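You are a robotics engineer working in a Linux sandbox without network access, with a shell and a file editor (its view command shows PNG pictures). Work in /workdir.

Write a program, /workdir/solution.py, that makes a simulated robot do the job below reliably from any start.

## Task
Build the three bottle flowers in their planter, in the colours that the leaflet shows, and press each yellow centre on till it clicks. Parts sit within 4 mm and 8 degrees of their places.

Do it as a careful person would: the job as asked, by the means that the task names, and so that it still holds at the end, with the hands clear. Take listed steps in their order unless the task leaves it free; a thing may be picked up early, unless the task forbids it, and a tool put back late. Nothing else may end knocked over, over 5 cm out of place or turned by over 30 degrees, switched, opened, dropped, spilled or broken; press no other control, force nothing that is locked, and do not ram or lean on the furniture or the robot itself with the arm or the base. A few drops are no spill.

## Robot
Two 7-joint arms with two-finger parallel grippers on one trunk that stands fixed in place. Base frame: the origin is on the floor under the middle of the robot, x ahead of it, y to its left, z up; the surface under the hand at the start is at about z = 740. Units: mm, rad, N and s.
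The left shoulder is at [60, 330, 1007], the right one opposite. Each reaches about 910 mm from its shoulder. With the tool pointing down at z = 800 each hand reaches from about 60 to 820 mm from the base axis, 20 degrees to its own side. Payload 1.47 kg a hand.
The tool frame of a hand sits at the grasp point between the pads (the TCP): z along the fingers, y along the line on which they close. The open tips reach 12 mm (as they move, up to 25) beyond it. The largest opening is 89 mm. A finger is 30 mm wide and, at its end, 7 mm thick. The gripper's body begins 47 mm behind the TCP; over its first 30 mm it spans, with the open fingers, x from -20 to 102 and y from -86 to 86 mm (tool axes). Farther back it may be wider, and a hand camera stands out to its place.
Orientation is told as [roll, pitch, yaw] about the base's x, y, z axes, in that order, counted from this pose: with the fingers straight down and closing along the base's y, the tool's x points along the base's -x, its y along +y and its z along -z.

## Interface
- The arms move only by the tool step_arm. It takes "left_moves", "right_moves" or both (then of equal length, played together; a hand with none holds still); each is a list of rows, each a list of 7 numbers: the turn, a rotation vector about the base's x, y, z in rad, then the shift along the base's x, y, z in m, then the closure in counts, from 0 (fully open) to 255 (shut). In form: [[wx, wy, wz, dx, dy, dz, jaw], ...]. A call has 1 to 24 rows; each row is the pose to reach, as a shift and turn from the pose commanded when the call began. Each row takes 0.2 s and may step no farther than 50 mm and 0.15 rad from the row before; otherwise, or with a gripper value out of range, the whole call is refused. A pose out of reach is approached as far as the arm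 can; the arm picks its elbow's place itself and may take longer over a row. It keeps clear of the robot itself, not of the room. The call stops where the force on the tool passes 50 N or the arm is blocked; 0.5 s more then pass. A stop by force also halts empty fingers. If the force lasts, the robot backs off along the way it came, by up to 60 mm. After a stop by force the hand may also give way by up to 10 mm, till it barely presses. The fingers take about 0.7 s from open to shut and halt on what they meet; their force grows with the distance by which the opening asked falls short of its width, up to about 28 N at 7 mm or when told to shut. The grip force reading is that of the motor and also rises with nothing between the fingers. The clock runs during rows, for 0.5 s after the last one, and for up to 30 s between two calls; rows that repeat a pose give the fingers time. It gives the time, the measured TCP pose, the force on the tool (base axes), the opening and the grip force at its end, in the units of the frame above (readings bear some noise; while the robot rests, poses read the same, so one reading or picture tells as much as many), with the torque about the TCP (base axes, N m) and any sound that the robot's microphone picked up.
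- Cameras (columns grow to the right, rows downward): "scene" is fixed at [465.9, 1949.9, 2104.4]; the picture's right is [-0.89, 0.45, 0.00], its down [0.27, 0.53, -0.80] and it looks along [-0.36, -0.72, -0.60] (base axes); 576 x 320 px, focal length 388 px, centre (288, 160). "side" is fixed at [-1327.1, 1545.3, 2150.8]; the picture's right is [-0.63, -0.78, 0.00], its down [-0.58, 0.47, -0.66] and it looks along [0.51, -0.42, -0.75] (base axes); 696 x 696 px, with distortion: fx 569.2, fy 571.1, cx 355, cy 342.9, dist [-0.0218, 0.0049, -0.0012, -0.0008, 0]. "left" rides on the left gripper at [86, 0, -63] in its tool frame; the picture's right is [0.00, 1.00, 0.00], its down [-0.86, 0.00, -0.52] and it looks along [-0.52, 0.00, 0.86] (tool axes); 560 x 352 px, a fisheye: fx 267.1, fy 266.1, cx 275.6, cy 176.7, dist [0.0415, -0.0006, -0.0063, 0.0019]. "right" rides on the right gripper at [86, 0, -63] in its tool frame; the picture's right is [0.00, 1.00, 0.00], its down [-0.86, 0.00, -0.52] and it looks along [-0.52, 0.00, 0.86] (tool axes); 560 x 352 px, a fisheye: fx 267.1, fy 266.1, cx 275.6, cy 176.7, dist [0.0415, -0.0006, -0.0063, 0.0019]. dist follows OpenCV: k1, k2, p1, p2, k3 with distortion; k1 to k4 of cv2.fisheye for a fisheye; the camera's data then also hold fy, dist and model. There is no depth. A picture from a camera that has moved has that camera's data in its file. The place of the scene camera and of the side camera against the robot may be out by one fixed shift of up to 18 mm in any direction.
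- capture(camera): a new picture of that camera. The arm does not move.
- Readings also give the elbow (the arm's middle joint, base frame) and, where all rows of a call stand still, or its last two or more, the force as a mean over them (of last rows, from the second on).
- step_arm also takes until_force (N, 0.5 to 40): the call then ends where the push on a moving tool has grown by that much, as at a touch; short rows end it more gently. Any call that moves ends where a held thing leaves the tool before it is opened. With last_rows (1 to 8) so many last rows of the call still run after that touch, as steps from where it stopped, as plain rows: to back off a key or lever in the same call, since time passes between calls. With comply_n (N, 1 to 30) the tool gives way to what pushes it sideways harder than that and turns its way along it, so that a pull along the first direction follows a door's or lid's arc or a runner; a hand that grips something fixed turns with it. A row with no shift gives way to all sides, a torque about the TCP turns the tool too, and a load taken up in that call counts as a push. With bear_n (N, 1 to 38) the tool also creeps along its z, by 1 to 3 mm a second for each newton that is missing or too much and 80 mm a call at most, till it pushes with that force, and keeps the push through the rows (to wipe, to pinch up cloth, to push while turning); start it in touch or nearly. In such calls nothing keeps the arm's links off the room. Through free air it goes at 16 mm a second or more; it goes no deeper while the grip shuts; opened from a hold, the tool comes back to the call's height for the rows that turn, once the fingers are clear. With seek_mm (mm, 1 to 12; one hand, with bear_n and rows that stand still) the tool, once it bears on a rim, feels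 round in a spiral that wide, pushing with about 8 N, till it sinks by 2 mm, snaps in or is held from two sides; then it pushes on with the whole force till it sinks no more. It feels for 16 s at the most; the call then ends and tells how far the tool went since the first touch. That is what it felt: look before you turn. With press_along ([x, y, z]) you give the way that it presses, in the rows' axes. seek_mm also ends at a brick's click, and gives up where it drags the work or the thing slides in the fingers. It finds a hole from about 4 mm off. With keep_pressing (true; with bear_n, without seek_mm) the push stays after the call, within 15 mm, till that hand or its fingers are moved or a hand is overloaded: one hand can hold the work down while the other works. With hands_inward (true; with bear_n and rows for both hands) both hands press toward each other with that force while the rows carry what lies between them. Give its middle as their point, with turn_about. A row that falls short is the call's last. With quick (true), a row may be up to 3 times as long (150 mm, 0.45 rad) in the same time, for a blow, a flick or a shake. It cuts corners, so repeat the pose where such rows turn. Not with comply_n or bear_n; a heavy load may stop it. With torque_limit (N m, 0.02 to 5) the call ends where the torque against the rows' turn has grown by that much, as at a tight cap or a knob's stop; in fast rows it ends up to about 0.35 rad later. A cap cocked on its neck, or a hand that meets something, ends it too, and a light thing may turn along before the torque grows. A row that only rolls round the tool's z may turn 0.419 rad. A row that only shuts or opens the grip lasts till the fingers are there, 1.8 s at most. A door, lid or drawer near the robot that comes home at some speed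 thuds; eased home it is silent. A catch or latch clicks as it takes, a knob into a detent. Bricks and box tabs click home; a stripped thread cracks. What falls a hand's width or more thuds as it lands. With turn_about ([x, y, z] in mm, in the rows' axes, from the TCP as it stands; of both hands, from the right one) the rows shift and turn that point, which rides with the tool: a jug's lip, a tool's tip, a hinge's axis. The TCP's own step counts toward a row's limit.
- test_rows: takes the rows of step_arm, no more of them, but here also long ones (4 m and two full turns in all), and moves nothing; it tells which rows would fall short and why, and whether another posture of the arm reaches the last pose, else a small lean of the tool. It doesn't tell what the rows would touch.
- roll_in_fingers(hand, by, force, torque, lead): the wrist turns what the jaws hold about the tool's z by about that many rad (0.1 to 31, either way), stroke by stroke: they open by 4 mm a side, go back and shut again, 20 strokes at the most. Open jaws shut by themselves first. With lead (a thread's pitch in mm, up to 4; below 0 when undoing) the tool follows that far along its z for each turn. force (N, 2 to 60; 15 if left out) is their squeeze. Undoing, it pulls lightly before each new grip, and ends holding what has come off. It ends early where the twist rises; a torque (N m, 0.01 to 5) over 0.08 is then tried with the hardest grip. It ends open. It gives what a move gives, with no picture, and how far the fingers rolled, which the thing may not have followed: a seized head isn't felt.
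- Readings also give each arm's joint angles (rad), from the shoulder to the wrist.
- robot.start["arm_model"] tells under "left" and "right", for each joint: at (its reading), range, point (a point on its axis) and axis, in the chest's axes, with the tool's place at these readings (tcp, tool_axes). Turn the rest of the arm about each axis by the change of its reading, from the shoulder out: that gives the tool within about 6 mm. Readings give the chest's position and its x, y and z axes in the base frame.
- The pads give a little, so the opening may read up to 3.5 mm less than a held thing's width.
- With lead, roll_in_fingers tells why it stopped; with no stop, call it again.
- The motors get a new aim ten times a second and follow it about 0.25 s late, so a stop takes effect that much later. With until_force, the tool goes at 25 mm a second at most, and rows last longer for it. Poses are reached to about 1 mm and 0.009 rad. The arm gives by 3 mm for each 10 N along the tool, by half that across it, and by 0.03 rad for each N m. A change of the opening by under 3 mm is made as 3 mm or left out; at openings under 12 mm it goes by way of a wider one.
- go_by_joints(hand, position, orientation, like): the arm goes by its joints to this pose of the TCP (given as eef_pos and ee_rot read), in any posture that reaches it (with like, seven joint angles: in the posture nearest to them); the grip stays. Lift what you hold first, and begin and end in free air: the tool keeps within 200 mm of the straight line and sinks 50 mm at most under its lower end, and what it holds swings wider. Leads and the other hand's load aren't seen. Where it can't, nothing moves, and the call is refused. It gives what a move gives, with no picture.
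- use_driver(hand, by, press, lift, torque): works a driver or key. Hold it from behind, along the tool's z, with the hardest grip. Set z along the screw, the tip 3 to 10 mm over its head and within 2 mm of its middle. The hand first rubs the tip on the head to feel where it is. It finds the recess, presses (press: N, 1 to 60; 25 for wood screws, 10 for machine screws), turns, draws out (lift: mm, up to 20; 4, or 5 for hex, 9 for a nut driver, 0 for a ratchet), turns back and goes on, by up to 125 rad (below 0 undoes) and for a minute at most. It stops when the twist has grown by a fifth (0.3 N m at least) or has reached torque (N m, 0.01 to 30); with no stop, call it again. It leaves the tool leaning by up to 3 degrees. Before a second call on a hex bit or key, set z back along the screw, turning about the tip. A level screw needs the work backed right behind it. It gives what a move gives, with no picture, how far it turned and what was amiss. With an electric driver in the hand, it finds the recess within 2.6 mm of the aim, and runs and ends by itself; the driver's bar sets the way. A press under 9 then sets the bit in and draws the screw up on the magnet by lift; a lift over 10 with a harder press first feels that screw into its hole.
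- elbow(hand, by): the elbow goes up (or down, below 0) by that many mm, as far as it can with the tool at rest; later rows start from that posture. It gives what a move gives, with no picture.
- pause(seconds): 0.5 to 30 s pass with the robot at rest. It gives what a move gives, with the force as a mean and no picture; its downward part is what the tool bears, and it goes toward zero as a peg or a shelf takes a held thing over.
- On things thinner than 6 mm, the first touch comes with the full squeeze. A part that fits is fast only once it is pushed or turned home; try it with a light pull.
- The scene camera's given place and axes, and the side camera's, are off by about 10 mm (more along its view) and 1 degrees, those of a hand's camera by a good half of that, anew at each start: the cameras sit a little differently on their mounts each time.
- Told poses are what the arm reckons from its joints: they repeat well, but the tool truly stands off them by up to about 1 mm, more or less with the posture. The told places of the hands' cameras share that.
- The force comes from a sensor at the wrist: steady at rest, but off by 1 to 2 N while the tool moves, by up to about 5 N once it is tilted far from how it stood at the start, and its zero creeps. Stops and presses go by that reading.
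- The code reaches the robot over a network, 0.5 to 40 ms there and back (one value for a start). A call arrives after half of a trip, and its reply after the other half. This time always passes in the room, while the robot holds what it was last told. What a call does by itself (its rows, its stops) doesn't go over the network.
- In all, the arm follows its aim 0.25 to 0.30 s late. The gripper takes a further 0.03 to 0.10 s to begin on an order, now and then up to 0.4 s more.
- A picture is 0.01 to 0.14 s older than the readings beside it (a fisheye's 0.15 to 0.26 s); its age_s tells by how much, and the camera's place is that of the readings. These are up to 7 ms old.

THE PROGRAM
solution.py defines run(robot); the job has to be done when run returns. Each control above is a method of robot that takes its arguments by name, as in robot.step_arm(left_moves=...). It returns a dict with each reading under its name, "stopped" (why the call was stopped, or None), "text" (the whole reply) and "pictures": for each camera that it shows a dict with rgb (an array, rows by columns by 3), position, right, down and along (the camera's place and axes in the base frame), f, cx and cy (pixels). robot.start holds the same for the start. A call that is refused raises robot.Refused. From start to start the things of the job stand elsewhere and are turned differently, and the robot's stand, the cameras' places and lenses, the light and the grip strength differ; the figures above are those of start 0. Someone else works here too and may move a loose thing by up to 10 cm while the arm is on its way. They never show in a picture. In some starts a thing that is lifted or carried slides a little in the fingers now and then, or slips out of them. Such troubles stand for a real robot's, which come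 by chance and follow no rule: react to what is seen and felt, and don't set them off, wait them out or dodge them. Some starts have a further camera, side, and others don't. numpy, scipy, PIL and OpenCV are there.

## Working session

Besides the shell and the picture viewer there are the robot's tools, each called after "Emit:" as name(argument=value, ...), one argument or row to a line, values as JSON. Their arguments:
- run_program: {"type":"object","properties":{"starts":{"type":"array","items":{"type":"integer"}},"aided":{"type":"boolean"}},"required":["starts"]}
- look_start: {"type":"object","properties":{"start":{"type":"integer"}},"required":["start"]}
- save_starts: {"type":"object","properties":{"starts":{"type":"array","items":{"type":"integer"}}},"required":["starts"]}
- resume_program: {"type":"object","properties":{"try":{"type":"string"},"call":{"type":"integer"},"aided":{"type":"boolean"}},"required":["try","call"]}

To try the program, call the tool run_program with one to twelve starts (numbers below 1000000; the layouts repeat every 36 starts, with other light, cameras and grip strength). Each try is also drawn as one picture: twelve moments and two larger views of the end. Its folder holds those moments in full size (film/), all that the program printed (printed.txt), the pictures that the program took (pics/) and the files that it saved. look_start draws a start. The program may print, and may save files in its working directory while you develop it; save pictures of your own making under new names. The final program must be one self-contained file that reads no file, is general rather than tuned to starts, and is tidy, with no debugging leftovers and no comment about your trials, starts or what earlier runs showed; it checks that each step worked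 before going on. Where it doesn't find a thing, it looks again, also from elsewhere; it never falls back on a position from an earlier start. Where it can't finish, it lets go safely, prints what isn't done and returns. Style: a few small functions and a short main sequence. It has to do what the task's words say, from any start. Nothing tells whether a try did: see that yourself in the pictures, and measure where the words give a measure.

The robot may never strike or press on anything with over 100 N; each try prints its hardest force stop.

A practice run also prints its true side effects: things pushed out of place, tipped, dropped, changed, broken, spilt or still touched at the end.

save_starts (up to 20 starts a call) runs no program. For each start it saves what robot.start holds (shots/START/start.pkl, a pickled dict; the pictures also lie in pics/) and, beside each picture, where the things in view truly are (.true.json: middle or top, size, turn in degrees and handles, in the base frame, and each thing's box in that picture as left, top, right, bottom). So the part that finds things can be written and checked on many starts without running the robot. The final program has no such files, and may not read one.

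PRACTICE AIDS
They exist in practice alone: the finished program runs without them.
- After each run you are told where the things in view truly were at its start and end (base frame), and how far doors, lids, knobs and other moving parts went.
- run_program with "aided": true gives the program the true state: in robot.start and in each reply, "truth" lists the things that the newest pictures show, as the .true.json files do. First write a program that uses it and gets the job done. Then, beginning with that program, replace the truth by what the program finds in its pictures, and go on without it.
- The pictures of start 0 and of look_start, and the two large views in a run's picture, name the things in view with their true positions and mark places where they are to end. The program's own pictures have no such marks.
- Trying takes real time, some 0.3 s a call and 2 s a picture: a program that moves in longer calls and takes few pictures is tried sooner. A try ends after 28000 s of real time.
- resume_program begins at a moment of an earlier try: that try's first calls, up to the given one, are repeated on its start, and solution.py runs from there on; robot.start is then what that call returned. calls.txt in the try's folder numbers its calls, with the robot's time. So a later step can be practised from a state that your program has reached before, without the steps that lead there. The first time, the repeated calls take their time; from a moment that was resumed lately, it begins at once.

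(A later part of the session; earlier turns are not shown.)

Emit:
run_program(
  starts=[101,102,103,104],
)

```text
start 101: the program ran to its end; ended at 988 s after 425 calls; force stops 2, the hardest at 50 N; side effects: none; picture: runs/015_start101/film.png
truly, at the start (base frame, mm): plaster planter middle [563.0, 70.0, 780.0], turned -96.0 degrees; flower stem middle [523.0, -338.0, 826.0], turned -89.0 degrees; leaf sleeve middle [514.0, -256.0, 787.0], turned -89.0 degrees; large petal ring middle [855.0, 341.0, 749.0], turned -15.0 degrees; small petal ring middle [455.0, 82.0, 749.0], turned 76.0 degrees; flower stem middle [608.0, -336.0, 826.0], turned -89.0 degrees; leaf sleeve middle [606.0, -254.0, 787.0], turned -89.0 degrees; large petal ring middle [471.0, 443.0, 758.0], turned -126.0 degrees; small petal ring middle [428.0, 299.0, 749.0], turned -91.0 degrees; flower stem middle [693.0, -334.0, 826.0], turned -89.0 degrees; leaf sleeve middle [698.0, -252.0, 787.0], turned -89.0 degrees; large petal ring middle [611.0, 456.0, 758.0], turned -96.0 degrees; small petal ring middle [697.0, 269.0, 758.0], turned 78.0 degrees; flower centre middle [517.0, -501.0, 747.0], turned -134.0 degrees; flower centre middle [695.0, -421.0, 747.0], turned -163.0 degrees; flower centre middle [739.0, 150.0, 747.0], turned -69.0 degrees
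truly, at the end (base frame, mm): plaster planter middle [563.0, 70.0, 780.0], turned -96.0 degrees; flower stem middle [523.0, -338.0, 826.0], turned -89.0 degrees; leaf sleeve middle [514.0, -256.0, 787.0], turned -89.0 degrees; large petal ring middle [855.0, 341.0, 749.0], turned -15.0 degrees; small petal ring middle [454.0, 80.0, 749.0], turned 75.0 degrees; flower stem middle [608.0, -336.0, 826.0], turned -89.0 degrees; leaf sleeve middle [606.0, -254.0, 787.0], turned -89.0 degrees; large petal ring middle [471.0, 443.0, 758.0], turned -126.0 degrees; small petal ring middle [484.0, 121.0, 749.0], turned 48.0 degrees; flower stem middle [648.0, -430.0, 749.0], turned -176.0 degrees; leaf sleeve middle [667.0, -180.0, 787.0], turned -94.0 degrees; large petal ring middle [654.0, 332.0, 758.0], turned -52.0 degrees; small petal ring middle [697.0, 269.0, 758.0], turned 78.0 degrees; flower centre middle [417.0, -277.0, 753.0], turned -150.0 degrees; flower centre middle [695.0, -421.0, 747.0], turned -163.0 degrees; flower centre middle [739.0, 150.0, 747.0], turned -69.0 degrees
   99 r [ 690.4 -328.1 1077.1] h-41 l26 F [ 0.  -0.1 -0.2] w 59.7 elb1 j6 1.1  heard: thud
Going on after a setback: the arm did not get there
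Going on after a setback: the arm did not get there
Going on after a setback: the arm did not get there
Going on after a setback: the arm did not get there
Going on after a setback: the arm did not get there
Going on after a setback: the arm did not get there
Going on after a setback: the arm did not get there
Going on after a setback: the arm did not get there
Going on after a setback: the arm did not get there
Going on after a setback: the arm did not get there
Going on after a setback: the arm did not get there
Going on after a setback: the arm did not get there
FAILED stem too many setbacks 378.2
  407 r [ 668.1 -183.1 1027.8] h67 l26 F [0.2 0.  0.1] w 60.5 elb15 j6 1.1  heard: thud
DONE green sleeve 408-452 [ 667.9 -179.3  786.5] tilt 0.00
DONE red large ring 494-522 [654.4 332.1 758.9] tilt 0.00
  553 l [468.3 232.1 871. ] h-132 l94 F [ 1.7  0.6 -0.4] w 60.5 elb46 j6 1.8  heard: thud
FAILED small ring the white small ring is lost 893.9
FAILED centre the arm did not get there 982.1
  984 r [ 538.3 -430.2  980.7] h-56 l63 F [0.  0.  0.2] w 60.8 elb1 j6 2.3  heard: thud
real 1506 cpu 357 pics 84

start 102: the program ran to its end; ended at 502 s after 217 calls; force stops 1, the hardest at 50 N; side effects: none; picture: runs/015_start102/film.png
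truly, at the start (base frame, mm): plaster planter middle [478.0, 124.0, 780.0], turned -93.0 degrees; flower stem middle [376.0, -276.0, 826.0], turned -97.0 degrees; leaf sleeve middle [379.0, -194.0, 787.0], turned -97.0 degrees; large petal ring middle [613.0, 562.0, 755.0], turned 109.0 degrees; small petal ring middle [377.0, 65.0, 749.0], turned 171.0 degrees; flower stem middle [460.0, -286.0, 826.0], turned -97.0 degrees; leaf sleeve middle [470.0, -205.0, 787.0], turned -97.0 degrees; large petal ring middle [591.0, 402.0, 759.0], turned -36.0 degrees; small petal ring middle [333.0, 569.0, 749.0], turned -179.0 degrees; flower stem middle [544.0, -297.0, 826.0], turned -97.0 degrees; leaf sleeve middle [561.0, -216.0, 787.0], turned -97.0 degrees; large petal ring middle [474.0, 489.0, 758.0], turned -86.0 degrees; small petal ring middle [315.0, 265.0, 749.0], turned -143.0 degrees; flower centre middle [722.0, -213.0, 747.0], turned 11.0 degrees; flower centre middle [436.0, -433.0, 747.0], turned 121.0 degrees; flower centre middle [586.0, 206.0, 747.0], turned -44.0 degrees
truly, at the end (base frame, mm): plaster planter middle [478.0, 124.0, 780.0], turned -93.0 degrees; flower stem middle [376.0, -275.0, 826.0], turned -97.0 degrees; leaf sleeve middle [379.0, -193.0, 787.0], turned -97.0 degrees; large petal ring middle [613.0, 563.0, 755.0], turned 109.0 degrees; small petal ring middle [377.0, 65.0, 749.0], turned 171.0 degrees; flower stem middle [473.0, 30.0, 833.0], turned 7.0 degrees; leaf sleeve middle [472.0, -204.0, 787.0], turned -27.0 degrees; large petal ring middle [591.0, 402.0, 759.0], turned -36.0 degrees; small petal ring middle [333.0, 569.0, 749.0], turned -179.0 degrees; flower stem middle [545.0, -296.0, 826.0], turned -97.0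 degrees; leaf sleeve middle [562.0, -215.0, 787.0], turned -97.0 degrees; large petal ring middle [464.0, 395.0, 759.0], turned 60.0 degrees; small petal ring middle [405.0, 231.0, 749.0], turned 69.0 degrees; flower centre middle [722.0, -213.0, 747.0], turned 11.0 degrees; flower centre middle [441.0, -397.0, 747.0], turned 141.0 degrees; flower centre middle [586.0, 206.0, 747.0], turned -44.0 degrees
  green stem is at [ 423.3 -412.1  745.4] tilt 1.57
Going on after a setback: the arm did not get there
  green stem is at [ 423.3 -412.1  745.4] tilt 1.57
  lean 1.14
DONE green stem 105-264 [472.7  30.9 833.4] tilt 0.00
FAILED sleeve the green sleeve is not where it was 283.9
  317 l [473.1 447.8 909.8] h84 l94 F [0.8 0.3 0.6] w 60.0 elb5 j6 2.2  heard: thud
DONE red large ring 319-350 [464.3 395.4 759.5] tilt 0.05
FAILED small ring the arm did not get there 416.4
  418 r [ 388.8  177.  1199.7] h156 l95 F [ 0.4 -0.9  0.4] w 60.0 elb1 j6 1.9  heard: thud
  453 r [ 445.5 -338.   869.4] h-96 l95 F [ 0.7 -0.6  0.2] w 60.8 elb36 j6 2.0  heard: thud
DONE yellow centre 455-495 [ 439.9 -397.6  747.9] tilt 0.03
real 711 cpu 109 pics 57

start 103: the program ran to its end; ended at 637 s after 304 calls; force stops 0; side effects: none; picture: runs/015_start103/film.png
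truly, at the start (base frame, mm): plaster planter middle [459.0, 91.0, 780.0], turned -76.0 degrees; flower stem middle [389.0, -287.0, 826.0], turned -90.0 degrees; leaf sleeve middle [381.0, -205.0, 787.0], turned -90.0 degrees; large petal ring middle [606.0, 274.0, 751.0], turned 130.0 degrees; small petal ring middle [325.0, 55.0, 749.0], turned 11.0 degrees; flower stem middle [474.0, -286.0, 826.0], turned -90.0 degrees; leaf sleeve middle [473.0, -204.0, 787.0], turned -90.0 degrees; large petal ring middle [360.0, 471.0, 758.0], turned -79.0 degrees; small petal ring middle [345.0, 228.0, 749.0], turned 88.0 degrees; flower stem middle [559.0, -286.0, 826.0], turned -90.0 degrees; leaf sleeve middle [565.0, -204.0, 787.0], turned -90.0 degrees; large petal ring middle [491.0, 497.0, 758.0], turned -91.0 degrees; small petal ring middle [628.0, 575.0, 749.0], turned -62.0 degrees; flower centre middle [659.0, -31.0, 747.0], turned -6.0 degrees; flower centre middle [598.0, -117.0, 756.0], turned 63.0 degrees; flower centre middle [620.0, -239.0, 753.0], turned 44.0 degrees
truly, at the end (base frame, mm): plaster planter middle [459.0, 91.0, 780.0], turned -76.0 degrees; flower stem middle [459.0, 91.0, 867.0], turned -173.0 degrees; leaf sleeve middle [382.0, -205.0, 787.0], turned -50.0 degrees; large petal ring middle [606.0, 274.0, 751.0], turned 130.0 degrees; small petal ring middle [337.0, 10.0, 749.0], turned -19.0 degrees; flower stem middle [474.0, -286.0, 826.0], turned -90.0 degrees; leaf sleeve middle [473.0, -204.0, 787.0], turned -90.0 degrees; large petal ring middle [360.0, 471.0, 758.0], turned -79.0 degrees; small petal ring middle [339.0, 57.0, 750.0], turned -70.0 degrees; flower stem middle [559.0, -286.0, 826.0], turned -90.0 degrees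; leaf sleeve middle [552.0, -161.0, 787.0], turned -95.0 degrees; large petal ring middle [477.0, 409.0, 759.0], turned 58.0 degrees; small petal ring middle [628.0, 575.0, 749.0], turned -62.0 degrees; flower centre middle [659.0, -31.0, 747.0], turned -6.0 degrees; flower centre middle [606.0, -155.0, 756.0], turned 30.0 degrees; flower centre middle [620.0, -239.0, 753.0], turned 44.0 degrees
  102 r [ 408.7 -180.7 1051.9] h-51 l17 F [-0.8  0.  -0.8] w 60.1 elb82 j6 1.2  heard: thud
  green stem is at [ 359.  -237.5  761.1] tilt 1.80
  lean -1.69
DONE green stem 103-330 [458.9  91.7 869.4] tilt 0.00
  362 l [ 547.1 -158.6  999. ] h-24 l26 F [ 0.1 -0.4 -0.6] w 60.5 elb1 j6 0.8  heard: thud
DONE green sleeve 364-426 [ 551.7 -158.8  787.1] tilt 0.01
DONE red large ring 479-512 [476.6 409.  759.8] tilt 0.01
FAILED small ring the arm did not get there 555.8
  557 r [ 304.8  123.8 1199.6] h45 l7 F [-0.8  0.   0.7] w 60.5 elb4 j6 2.3  heard: thud
  599 r [585.1 -97.  909.5] h-60 l94 F [2.5 0.2 0.1] w 60.5 elb3 j6 2.1  heard: thud
DONE yellow centre 600-629 [ 606.  -153.4  756.3] tilt 0.02
real 977 cpu 125 pics 64

start 104: the program ran to its end; ended at 664 s after 311 calls; force stops 0; side effects: bloom inner0 on the floor; picture: runs/015_start104/film.png
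truly, at the start (base frame, mm): plaster planter middle [490.0, 0.0, 780.0], turned -90.0 degrees; flower stem middle [405.0, -395.0, 826.0], turned -90.0 degrees; leaf sleeve middle [398.0, -313.0, 787.0], turned -90.0 degrees; large petal ring middle [721.0, 458.0, 749.0], turned -18.0 degrees; small petal ring middle [362.0, 115.0, 749.0], turned 147.0 degrees; flower stem middle [490.0, -395.0, 826.0], turned -90.0 degrees; leaf sleeve middle [490.0, -313.0, 787.0], turned -90.0 degrees; large petal ring middle [360.0, 440.0, 755.0], turned 46.0 degrees; small petal ring middle [610.0, 39.0, 749.0], turned -46.0 degrees; flower stem middle [575.0, -395.0, 826.0], turned -90.0 degrees; leaf sleeve middle [582.0, -313.0, 787.0], turned -90.0 degrees; large petal ring middle [510.0, 387.0, 758.0], turned -90.0 degrees; small petal ring middle [558.0, 193.0, 758.0], turned 34.0 degrees; flower centre middle [531.0, -490.0, 747.0], turned -98.0 degrees; flower centre middle [638.0, -104.0, 747.0], turned 136.0 degrees; flower centre middle [382.0, -80.0, 747.0], turned 65.0 degrees
truly, at the end (base frame, mm): plaster planter middle [490.0, 0.0, 780.0], turned -90.0 degrees; flower stem middle [490.0, 0.0, 867.0], turned -19.0 degrees; leaf sleeve middle [398.0, -313.0, 787.0], turned -90.0 degrees; large petal ring middle [721.0, 458.0, 749.0], turned -18.0 degrees; small petal ring middle [-375.0, -77.0, 9.0], turned -91.0 degrees; flower stem middle [490.0, -394.0, 826.0], turned -90.0 degrees; leaf sleeve middle [490.0, -279.0, 787.0], turned -83.0 degrees; large petal ring middle [335.0, 307.0, 749.0], turned -80.0 degrees; small petal ring middle [610.0, 39.0, 749.0], turned -46.0 degrees; flower stem middle [575.0, -395.0, 826.0], turned -90.0 degrees;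 leaf sleeve middle [582.0, -313.0, 787.0], turned -90.0 degrees; large petal ring middle [510.0, 387.0, 758.0], turned -90.0 degrees; small petal ring middle [558.0, 193.0, 758.0], turned 34.0 degrees; flower centre middle [526.0, -399.0, 786.0], turned 175.0 degrees; flower centre middle [638.0, -104.0, 747.0], turned 136.0 degrees; flower centre middle [382.0, -80.0, 747.0], turned 65.0 degrees
  100 r [ 415.  -353.2 1034.9] h-60 l17 F [-0.4 -0.1 -1. ] w 60.5 elb46 j6 1.1  heard: thud
  green stem is at [ 474.5 -420.5  771.6] tilt 1.97
  lean -1.43
DONE green stem 101-358 [492.   -1.  868.1] tilt 0.00
  390 r [ 491.5 -278.4 1040.4] h-66 l17 F [-0.5 -0.4 -0.4] w 60.0 elb2 j6 1.2  heard: thud
DONE green sleeve 391-420 [ 490.3 -278.9  787.3] tilt 0.00
DONE pink large ring 472-520 [335.1 307.9 750.4] tilt 0.01
FAILED small ring the arm did not get there 581.4
  583 r [ 379.6 -480.4 1200.1] h-17 l6 F [ 0.  -0.1  0.1] w 60.5 elb3 j6 1.7  heard: thud, thud
  yellow centre is at [ 527.1 -400.2  786.9] tilt 1.52
FAILED centre the yellow centre is out of reach 650.0
real 1014 cpu 119 pics 64
```

```bash
cd /workdir; cat mk.sh; wc src/*; cat src/10_geom.py src/20_shapes.py
```

```text
#!/bin/bash
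# mk.sh [extra files]: builds solution.py
cd /workdir; python3 - "$@" <<'P'
import glob,sys
t=[open(f).read().strip('\n') for f in sorted(glob.glob('src/[0-8]*.py'))+sys.argv[1:]]
open('solution.py','w').write('\n\n\n'.join(t)+'\n')
P
python3 -m py_compile solution.py && wc -l solution.py
   69   177  1530 src/10_geom.py
  117   891  6033 src/20_shapes.py
  176  1047  8595 src/30_vision.py
   30   218  1652 src/35_arm.py
  207  1172 10269 src/40_hand.py
  175  1229  9190 src/50_find.py
  155  1027  7625 src/60_plan.py
  161  1222 10078 src/65_table.py
  470  2754 23618 src/70_work.py
   20    78   736 src/90_main.py
 1580  9815 79326 total
from contextlib import suppress
from copy import copy
from dataclasses import dataclass
from functools import lru_cache
from itertools import permutations

import cv2
import numpy as np
from scipy.ndimage import gaussian_filter
from scipy.optimize import least_squares
from scipy.spatial.transform import Rotation

# ---------------------------------------------------------------- frames (mm, rad)

TABLE = 740.0
FULL_OPENING = 88.9
UP = np.array([0.0, 0.0, 1.0])
TOOL_DOWN = np.diag([-1.0, 1.0, -1.0])


def turn(vector):
    return Rotation.from_rotvec(np.array(vector, float)).as_matrix()


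def turn_vector(matrix):
    return Rotation.from_matrix(matrix).as_rotvec()


def frame(position=(0, 0, 0), rotation=np.eye(3)):
    pose = np.eye(4)
    pose[:3, :3], pose[:3, 3] = rotation, position
    return pose


def upright(position, yaw=0.0):
    return frame(position, turn(UP * yaw))


def moved(pose, shift):
    return frame(shift) @ pose


def apply(pose, points):
    return np.asarray(points, float) @ pose[:3, :3].T + pose[:3, 3]


def inverse(pose):
    return np.linalg.inv(pose)


def unit(vector):
    return vector / (np.linalg.norm(vector, axis=-1, keepdims=True) + 1e-12)


def yaw_of(pose):
    return np.arctan2(pose[1, 0] - pose[0, 1], pose[0, 0] + pose[1, 1])


def tilt_of(pose):
    return np.arccos(np.clip(pose[2, 2], -1, 1))


def wrap(angle, period=2 * np.pi):
    return (angle + period / 2) % period - period / 2


def ramp(value, low, high):
    return np.clip((value - low) / (high - low), 0, 1)

# ---------------------------------------------------------------- the kit, as convex pieces by colour
# Each part's frame has its origin in the middle of its foot and z along its axis.

def disc(radius, height, x=0.0, corners=24):
    angles = np.arange(corners) * 2 * np.pi / corners
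    return np.stack([x + radius * np.cos(angles), radius * np.sin(angles), np.full(corners, float(height))], 1)


def rod(radius, low, high, x=0.0, corners=24):
    return np.vstack([disc(radius, low, x, corners), disc(radius, high, x, corners)])


def box(xs, ys, zs):
    return np.array([[x, y, z] for x in xs for y in ys for z in zs], float)


def pieces_of(shape, pose):
    return [apply(pose, piece) for pieces in shape.values() for piece in pieces]


def ring_pieces(petals, height, middle, length, width, rise):
    angles = np.linspace(-1.95, 1.95, 13)
    x = np.append(middle + length * np.cos(angles), [8, 8])
    y = np.append(width * np.sin(angles), [3.9, -3.9])
    petal = np.stack([x, y, np.polyval(rise[1:], x - 8) + rise[0] * y * y], 1)
    return [rod(9, 0, height)] + [petal @ turn(UP * k * 2 * np.pi / petals).T for k in range(petals)]


def leaf(root, tip, low, high):
    return np.array([[root + (tip - root) * t, side * width, low + (high - low) * t - 14 * t * (1 - t)]
                     for t, width in zip(np.linspace(0, 1, 6), (2.7, 7.3, 9.1, 8.2, 5.0, 0.2)) for side in (-1, 1)])


def finger_slab(half_width, tip, ys):
    angles = np.linspace(0, np.pi / 2, 4)
    edge = [(side * (half_width - 3 + 3 * np.cos(a)), tip - 3 + 3 * np.sin(a)) for side in (-1, 1) for a in angles]
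    return np.array([[x, y, z] for x, z in edge + [(-half_width, -8), (half_width, -8)] for y in ys])


POTS = [(94.0, 46.0), (0.0, 80.0), (-94.0, 60.0)]  # place along the planter and height, from the white dot's end
PLANTER = {"soil": [disc(25.3, height, x, 32) for x, height in POTS],
           "clay": [box((-124.5, 124.5), (-34.7, 34.7), (0, 15))]
           + [piece for x, height in POTS for piece in (rod(31, height - 10, height, x, 32), rod(27, 15, height - 10, x))]}
STEM = {"green": [rod(3.78, 0, 138.3, corners=16)], "yellow": [rod(3.78, 138.3, 154, corners=16)]}
STEM_TIP = {"yellow": STEM["yellow"]}
POT_TOP = {"soil": [disc(25.3, 0, corners=32)], "dark": [disc(4.2, 0)]}
SLEEVE = {"green": [rod(6.5, 0, 76, corners=16), leaf(6, 39.5, 8.8, 38.7), leaf(-6, -37.6, 22, 47.6)]}
CENTRE = {"yellow": [np.vstack([rod(13.25, 0, 12.5), disc(12.1, 14)])]}
LARGE_RING = ring_pieces(6, 19, 28.7, 12.3, 13.9, (0.0117, 0.0007, 0.38, -0.3))
SMALL_RING = ring_pieces(5, 18, 21.4, 8.5, 11.0, (0.0192, 0.0159, 0.18, 1.4))
OPEN_FINGERS = {"dark": [finger_slab(half_width, tip, side * np.array(ys)) for side in (-1, 1)
                         for half_width, tip, ys in ((14.7, 10.6, (44.45, 46.45)), (15, 12, (46.45, 51.8)))]}

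SHEET = frame((0, 0, 4), turn([0, 0.524, 0]))  # the leaflet's frame lies in the middle of its foot, x toward its back
LEAFLET = {"white": [apply(SHEET, box((0,), (-211, 211), (0, 301)))]}
EASEL = [box((x, x + 10), (-214, 214), (0, min(x + 16, 306 - x, 156) * 1.73)) for x in range(-3, 305, 10)]
RACK_BAR, SLEEVE_PEG = box((-101, 101), (-13, 13), (0, 26)), rod(4, 0, 26)
RING_PEGS = [rod(4, 0, 22) + (x, y, 0) for x in (-93, 0, 93) for y in (-55, 73)]
PRINTED_RINGS = {"large ring": [(120, 58), (151.5, 72), (183, 71)],  # across and up the sheet, pot by pot
                 "small ring": [(120, 77), (151.5, 92), (183, 91)]}


@dataclass(eq=False)
class Kind:
    """A kind of part. Heights on a flower count from the top of its pot."""
    name: str
    colours: tuple
    pieces: object
    width: float    # between the fingers
    play: float     # how far they open round it
    grip: float     # how far above its foot the fingers end
    draw: float     # how far it is lifted to come clear of what it stands in
    mouth: float    # height of its foot as it begins to slide on
    seat: float     # height of its foot at the end
    period: float   # the turn after which it looks the same; 0 if it is round
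    yaw: float      # its turn against the planter in the leaflet

    def shape(self, colour):
        return self.pieces if isinstance(self.pieces, dict) else {colour: self.pieces}


KINDS = [Kind("stem", ("green",) * 3, STEM, 7.5, 21.5, 106, 40, 0, -30, 0, 0),
         Kind("sleeve", ("green",) * 3, SLEEVE, 13, 27, 60, 35, 124, 0, 2 * np.pi, 0.44),
         Kind("large ring", ("red", "pink", "purple"), LARGE_RING, 18, 27, 8.5, 30, 124, 76, np.pi / 3, 0),
         Kind("small ring", ("blue", "white", "orange"), SMALL_RING, 18, 27, 9, 30, 124, 95, np.pi / 2.5, 0.52),
         Kind("centre", ("yellow",) * 3, CENTRE, 26.5, 40.5, 2.5, 30, 124, 114, 0, 0)]
STEM_KIND, SLEEVE_KIND, CENTRE_KIND = KINDS[0], KINDS[1], KINDS[4]


class Part:
    def __init__(self, kind, colour):
        self.kind, self.colour, self.shape = kind, colour, kind.shape(colour)
        self.name = f"{colour} {kind.name}"
        self.corners = np.concatenate(pieces_of(self.shape, frame()))
        self.height = self.corners[:, 2].max()
        self.radius = np.hypot(*self.corners[:, :2].T).max()
        self.tall = self.height > 50
        self.skin = np.vstack([self.corners[::3], (self.corners[::3] + self.corners[::3].mean(0)) / 2])
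        self.pose = self.last_seen = self.pot = None
        self.sits, self.studied, self.misses = False, False, []

    def middle(self, pose=None):
        return apply(self.pose if pose is None else pose, UP * self.height / 2)

    def lose(self, pose):
        self.pose, self.last_seen = None, self.middle(pose)

    def fallen(self):
        return self.pose is not None and tilt_of(self.pose) > 0.9

    def width(self):
        """What the fingers close on: a fallen ring is taken by the tips of its petals."""
        return 1.95 * self.radius if self.fallen() and not self.tall else self.kind.width

    def play(self):
        """How far the fingers open round it."""
        return min(self.width() + 14, FULL_OPENING) if self.fallen() else self.kind.play
```

```bash
cd /workdir; cat src/35_arm.py src/40_hand.py
```

```text
# ---------------------------------------------------------------- the arm, with its elbow up

UPPER_ARM, FOREARM, FARTHEST = 297.7, 351.2, 640.0


def dot(first, second):
    return (first * second).sum(-1, keepdims=True)


def posture(shoulder, poses):
    """The seven joint angles for tool poses (any leading shape), with the places of the wrist and the elbow."""
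    tool_x, tool_z = poses[..., :3, 0], poses[..., :3, 2]
    flange = poses[..., :3, 3] - 247 * tool_z
    offset = unit((flange - shoulder) * (1, 1, 0))
    for _ in range(6):
        wrist = flange - 76 * offset
        ahead = unit(wrist - shoulder)
        above = unit(UP - ahead * ahead[..., 2:])
        span = np.linalg.norm(wrist - shoulder, axis=-1, keepdims=True)
        rise, fall = (np.arccos(np.clip((a * a + span * span - b * b) / (2 * a * span), -1, 1))
                      for a, b in ((UPPER_ARM, FOREARM), (FOREARM, UPPER_ARM)))
        forearm = ahead * np.cos(fall + 0.222) - above * np.sin(fall + 0.222)
        offset = unit(offset + unit(forearm - tool_z * dot(forearm, tool_z)))
    sideways, sign = np.cross(above, ahead), np.sign(shoulder[1])
    angles = [-sign * np.arctan2(ahead[..., 1:2], ahead[..., :1]), np.arccos(ahead[..., 2:]) - rise - 0.177, 0 * span,
              rise + fall + 0.4, -sign * np.arctan2(dot(tool_z, sideways), dot(tool_z, np.cross(sideways, forearm))),
              np.arccos(dot(forearm, tool_z)),
              sign * np.arctan2(dot(np.cross(tool_x, offset), tool_z), dot(offset, tool_x))]
    elbow = shoulder + UPPER_ARM * (ahead * np.cos(rise) + above * np.sin(rise))
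    return np.concatenate(angles, -1), wrist, elbow
# ---------------------------------------------------------------- a hand with its camera

CAMERA = frame((86, 0, -63), turn([0, -0.5438, 0]) @ turn(UP * np.pi / 2))


def tool_pose(position, heading=0.0, lean=0.6):
    """The fingers lean from straight down toward the heading, with the camera on that side."""
    return frame(position, turn(UP * heading) @ turn([0, -lean, 0]) @ turn(UP * np.pi) @ TOOL_DOWN)


def heading_of(pose):
    return yaw_of(pose[:3, :3] @ tool_pose((0, 0, 0), 0, 0)[:3, :3].T)


def finger_advance(opening):
    """How much farther the tips reach than when they are fully open."""
    return np.interp(opening, (0, 15, 33, 60, 75, FULL_OPENING), (13, 13, 12, 8, 4.5, 0))


def finger_pieces(opening):
    """A generous cover of both fingers and their links, in the tool's frame."""
    y, z = opening / 2, finger_advance(opening)
    return [piece * (1, side, 1) for side in (-1, 1) for piece in (
        box((-15.5, 15.5), (y - 0.3, y + 7.8), (z - 30, z + 12.5)),
        box((-12, 12), (y, y + 14), (z - 32, z - 1)),
        np.vstack([box((-18, 18), (y, y + 17), (z - 25, z - 45)), box((-12, 12), (y + 50,), (z - 55,))]))]


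class Hand:
    def __init__(self, robot, side):
        self.robot, self.side = robot, side
        self.sign = 1 if side == "left" else -1
        self.shoulder = np.array([60.0, 330.0 * self.sign, 1007.0])
        self.camera, self.balance, self.bias, self.jaw = CAMERA, np.ones(3), np.zeros(3), 0
        self.read(robot.start)

    def read(self, reply):
        self.reply = reply
        self.pose = frame(reply[self.side + "_eef_pos"] + self.bias,
                          Rotation.from_euler("xyz", reply[self.side + "_ee_rot"]).as_matrix() @ TOOL_DOWN)
        self.opening = reply[self.side + "_width"]
        self.force = np.array(reply[self.side + "_contact_force"], float)
        return reply

    def rows(self, poses, origin):
        return [[*turn_vector(pose[:3, :3] @ origin[:3, :3].T), *(pose - origin)[:3, 3] / 1000, self.jaw]
                for pose in poses]

    def play(self, rows, **options):
        return self.read(self.robot.step_arm(**{self.side + "_moves": np.array(rows, float).tolist()}, **options))

    def bearing(self, pose):
        return np.arctan2(*(pose[:3, 3] - self.shoulder)[1::-1])

    def path(self, start, goal, pace):
        """Poses along a straight line that starts and ends gently and never winds the wrist round its back."""
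        first, last = (self.bearing(pose) + wrap(heading_of(pose) - self.bearing(pose)) for pose in (start, goal))
        lean = turn(-UP * first) @ start[:3, :3]
        bend = turn_vector(turn(-UP * last) @ goal[:3, :3] @ lean.T)
        shift = (goal - start)[:3, 3]
        steps = max(np.linalg.norm(shift) / pace, np.hypot(last - first + bend[2], np.hypot(*bend[:2])) / 0.13)
        speeds = np.ones(int(steps) + 2)
        speeds[[0, -1]] = 0.5
        return [frame(start[:3, 3] + t * shift, turn(UP * (first + t * (last - first))) @ turn(t * bend) @ lean)
                for t in np.cumsum(speeds) / speeds.sum()]

    def go(self, *goals, pace=40.0):
        """Moves through free air by way of the goals. Tells whether the last one was reached."""
        origin, poses = self.pose, []
        for start, goal in zip((self.pose, *goals), goals):
            poses += self.path(start, goal, pace) if abs(goal - start).max() > 1e-3 else []
        poses += [goals[-1]] * 2
        for first in range(0, len(poses), 22):
            batch = poses[first:first + 22]
            if self.play(self.rows(batch, origin))["stopped"] or not self.near(batch[-1], 6):
                self.rest()
                return False
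            origin = batch[-1]
        return True

    def swing(self, pose):
        """Goes by the joints to a pose high above the work, which also puts the elbow up and unwinds the wrist."""
        angles = Rotation.from_matrix(pose[:3, :3] @ TOOL_DOWN).as_euler("xyz")
        try:
            self.read(self.robot.go_by_joints(hand=self.side, position=(pose[:3, 3] - self.bias).tolist(),
                                              orientation=angles.tolist(), like=posture(self.shoulder, pose)[0].tolist()))
        except self.robot.Refused:
            return False
        return True

    def raise_elbow(self):
        """Brings the elbow back up if it has swung aside, which costs reach."""
        sag = posture(self.shoulder, self.pose)[2] - self.reply[self.side + "_elbow"]
        if np.linalg.norm(sag) > 80 and sag[2] > 5:
            with suppress(self.robot.Refused):
                self.read(self.robot.elbow(hand=self.side, by=float(sag[2])))

    def near(self, pose, distance):
        return np.linalg.norm((pose - self.pose)[:3, 3]) < distance \
            and np.linalg.norm(turn_vector(pose[:3, :3] @ self.pose[:3, :3].T)) < distance / 100

    def slide(self, shift, step=6.0, **options):
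        """A straight move from the pose last commanded, as is needed in touch with something."""
        count = int(np.clip(np.ceil(np.linalg.norm(shift) / step), 1, 22))
        rows = [[0, 0, 0, *np.multiply(shift, k / count / 1000), self.jaw] for k in range(1, count + 1)]
        return self.play(rows + rows[-1:] * 2, **options)

    def feel(self, shift, force, step=5.0):
        """A straight move that ends at a touch. Tells whether it went all the way."""
        return not self.slide(shift, step, until_force=force)["stopped"]

    def rest(self):
        return self.read(self.robot.pause(seconds=0.5))

    def open(self, opening):
        self.jaw = float(np.interp(opening, (0, 32.8, 60.7, FULL_OPENING), (255, 160, 80, 0)))
        return self.slide((0, 0, 0))

    def view(self, picture, opening):
        view = View(picture, self.camera)
        hidden = cv2.dilate(silhouette(view, finger_pieces(opening)), np.ones((3, 3), np.uint8)) > 0
        return View(picture, told_tool(picture) @ self.camera, self.balance, hidden)

    def capture(self):
        """A picture; its pose is steadier than the tool's reading, which is brought in line with it."""
        picture = self.robot.capture(camera=self.side)["pictures"][self.side]
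        self.pose = told_tool(picture)
        self.bias = self.pose[:3, 3] - self.reply[self.side + "_eef_pos"]
        return picture

    def look(self):
        return self.view(self.capture(), self.opening)

    def calibrate(self, place):
        """Finds how the camera sits on its mount, and its colour cast, by turning it on the spot."""
        pictures = []
        for heading, lean in ((0, 0.5), (0.7, 0.5), (0, 0.1), (-0.7, 0.5)):
            pose = tool_pose((0, 0, 0), heading, lean)
            self.go(moved(pose, place - apply(pose, self.camera[:3, 3])))
            pictures.append(self.capture())
            if len(pictures) == 1:
                self.camera = seat_by_fingers(pictures[0], self.camera)
        self.camera = self.camera @ frame(rotation=turn(turn_by_features(pictures, self.camera)))
        still = np.median([picture["rgb"] for picture in pictures], axis=0)
        self.camera = seat_by_fingers(dict(pictures[0], rgb=still), self.camera)
        self.balance = table_balance([self.view(picture, self.opening) for picture in pictures])
        return pictures


def told_tool(picture):
    axes = np.array([picture["right"], picture["down"], picture["along"]]).T
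    return frame(picture["position"], turn(turn_vector(axes))) @ inverse(CAMERA)


def seat_by_fingers(picture, camera):
    """Shifts the camera so that the open fingers lie where its picture shows them."""
    view = View(picture, camera)
    starts = [frame(camera[:3, 2] * depth) for depth in (0, -8, 8, -16, 16)]
    fits = [fit([view], OPEN_FINGERS, start, (10, 10, 10, 0, 0, 0), (14, 8, 4, 2, 2)) for start in starts]
    return inverse(max(fits, key=lambda result: result[1])[0]) @ camera


def turn_by_features(pictures, camera):
    """The small turn of the camera with which pictures from one spot agree on where their features lie."""
    sift, spots, pairs = cv2.SIFT_create(contrastThreshold=0.015, enable_precise_upscale=True), [], []
    for picture in pictures:
        view = View(picture, camera)
        clear = 1 - cv2.dilate(silhouette(view, finger_pieces(FULL_OPENING)), np.ones((15, 15), np.uint8))
        points, marks = sift.detectAndCompute(cv2.cvtColor(picture["rgb"], cv2.COLOR_RGB2GRAY), clear)
        if len(points) > 10:
            rays = View(picture, np.eye(4)).rays([point.pt for point in points])
            spots.append((told_tool(picture) @ camera, rays, marks))
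    for index, (pose, rays, marks) in enumerate(spots):
        for other, other_rays, other_marks in spots[:index]:
            good = [a for a, b in cv2.BFMatcher().knnMatch(marks, other_marks, k=2) if a.distance < 0.75 * b.distance]
            pairs.append((pose, rays[[m.queryIdx for m in good]], other, other_rays[[m.trainIdx for m in good]]))

    def misses(spin):
        gaps = [spin * 0.1]
        for pose, rays, other, other_rays in pairs:
            rays = rays @ (pose[:3, :3] @ turn(spin)).T
            parallax = (pose - other)[:3, 3] * np.maximum(-rays[:, 2:], 0) / (pose[2, 3] - TABLE)
            gaps.append((unit(rays + parallax) - other_rays @ (other[:3, :3] @ turn(spin)).T).ravel())
        return np.concatenate(gaps)

    spin = np.zeros(3)
    for scale in (0.01, 0.003, 0.0015):
        spin = least_squares(misses, spin, loss="cauchy", f_scale=scale).x
    return spin


def table_balance(views):
    """Gains for red, green and blue that make the table top a middle grey."""
    pixels = np.mgrid[10:550:5, 10:340:5].reshape(2, -1).T
    colours = []
    for view in views:
        x, y, _ = view.at_height(pixels, TABLE).T
        near = view.sees(pixels) & (abs(x - view.pose[0, 3]) < 200) & (abs(y - view.pose[1, 3]) < 300)
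        colours.append(view.picture["rgb"][pixels[near, 1], pixels[near, 0]] + 1.0)
    colours = np.concatenate(colours)
    tint = np.log(colours / colours.mean(1, keepdims=True))
    middle = np.array([0.0, 0.0, 0.04])
    for spread in (0.15, 0.08, 0.05, 0.04):
        chosen = np.linalg.norm(tint - middle, axis=1) < spread
        middle = np.median(tint[chosen], axis=0)
    return 125 / np.median(colours[chosen].mean(1)) / np.exp(middle)
```

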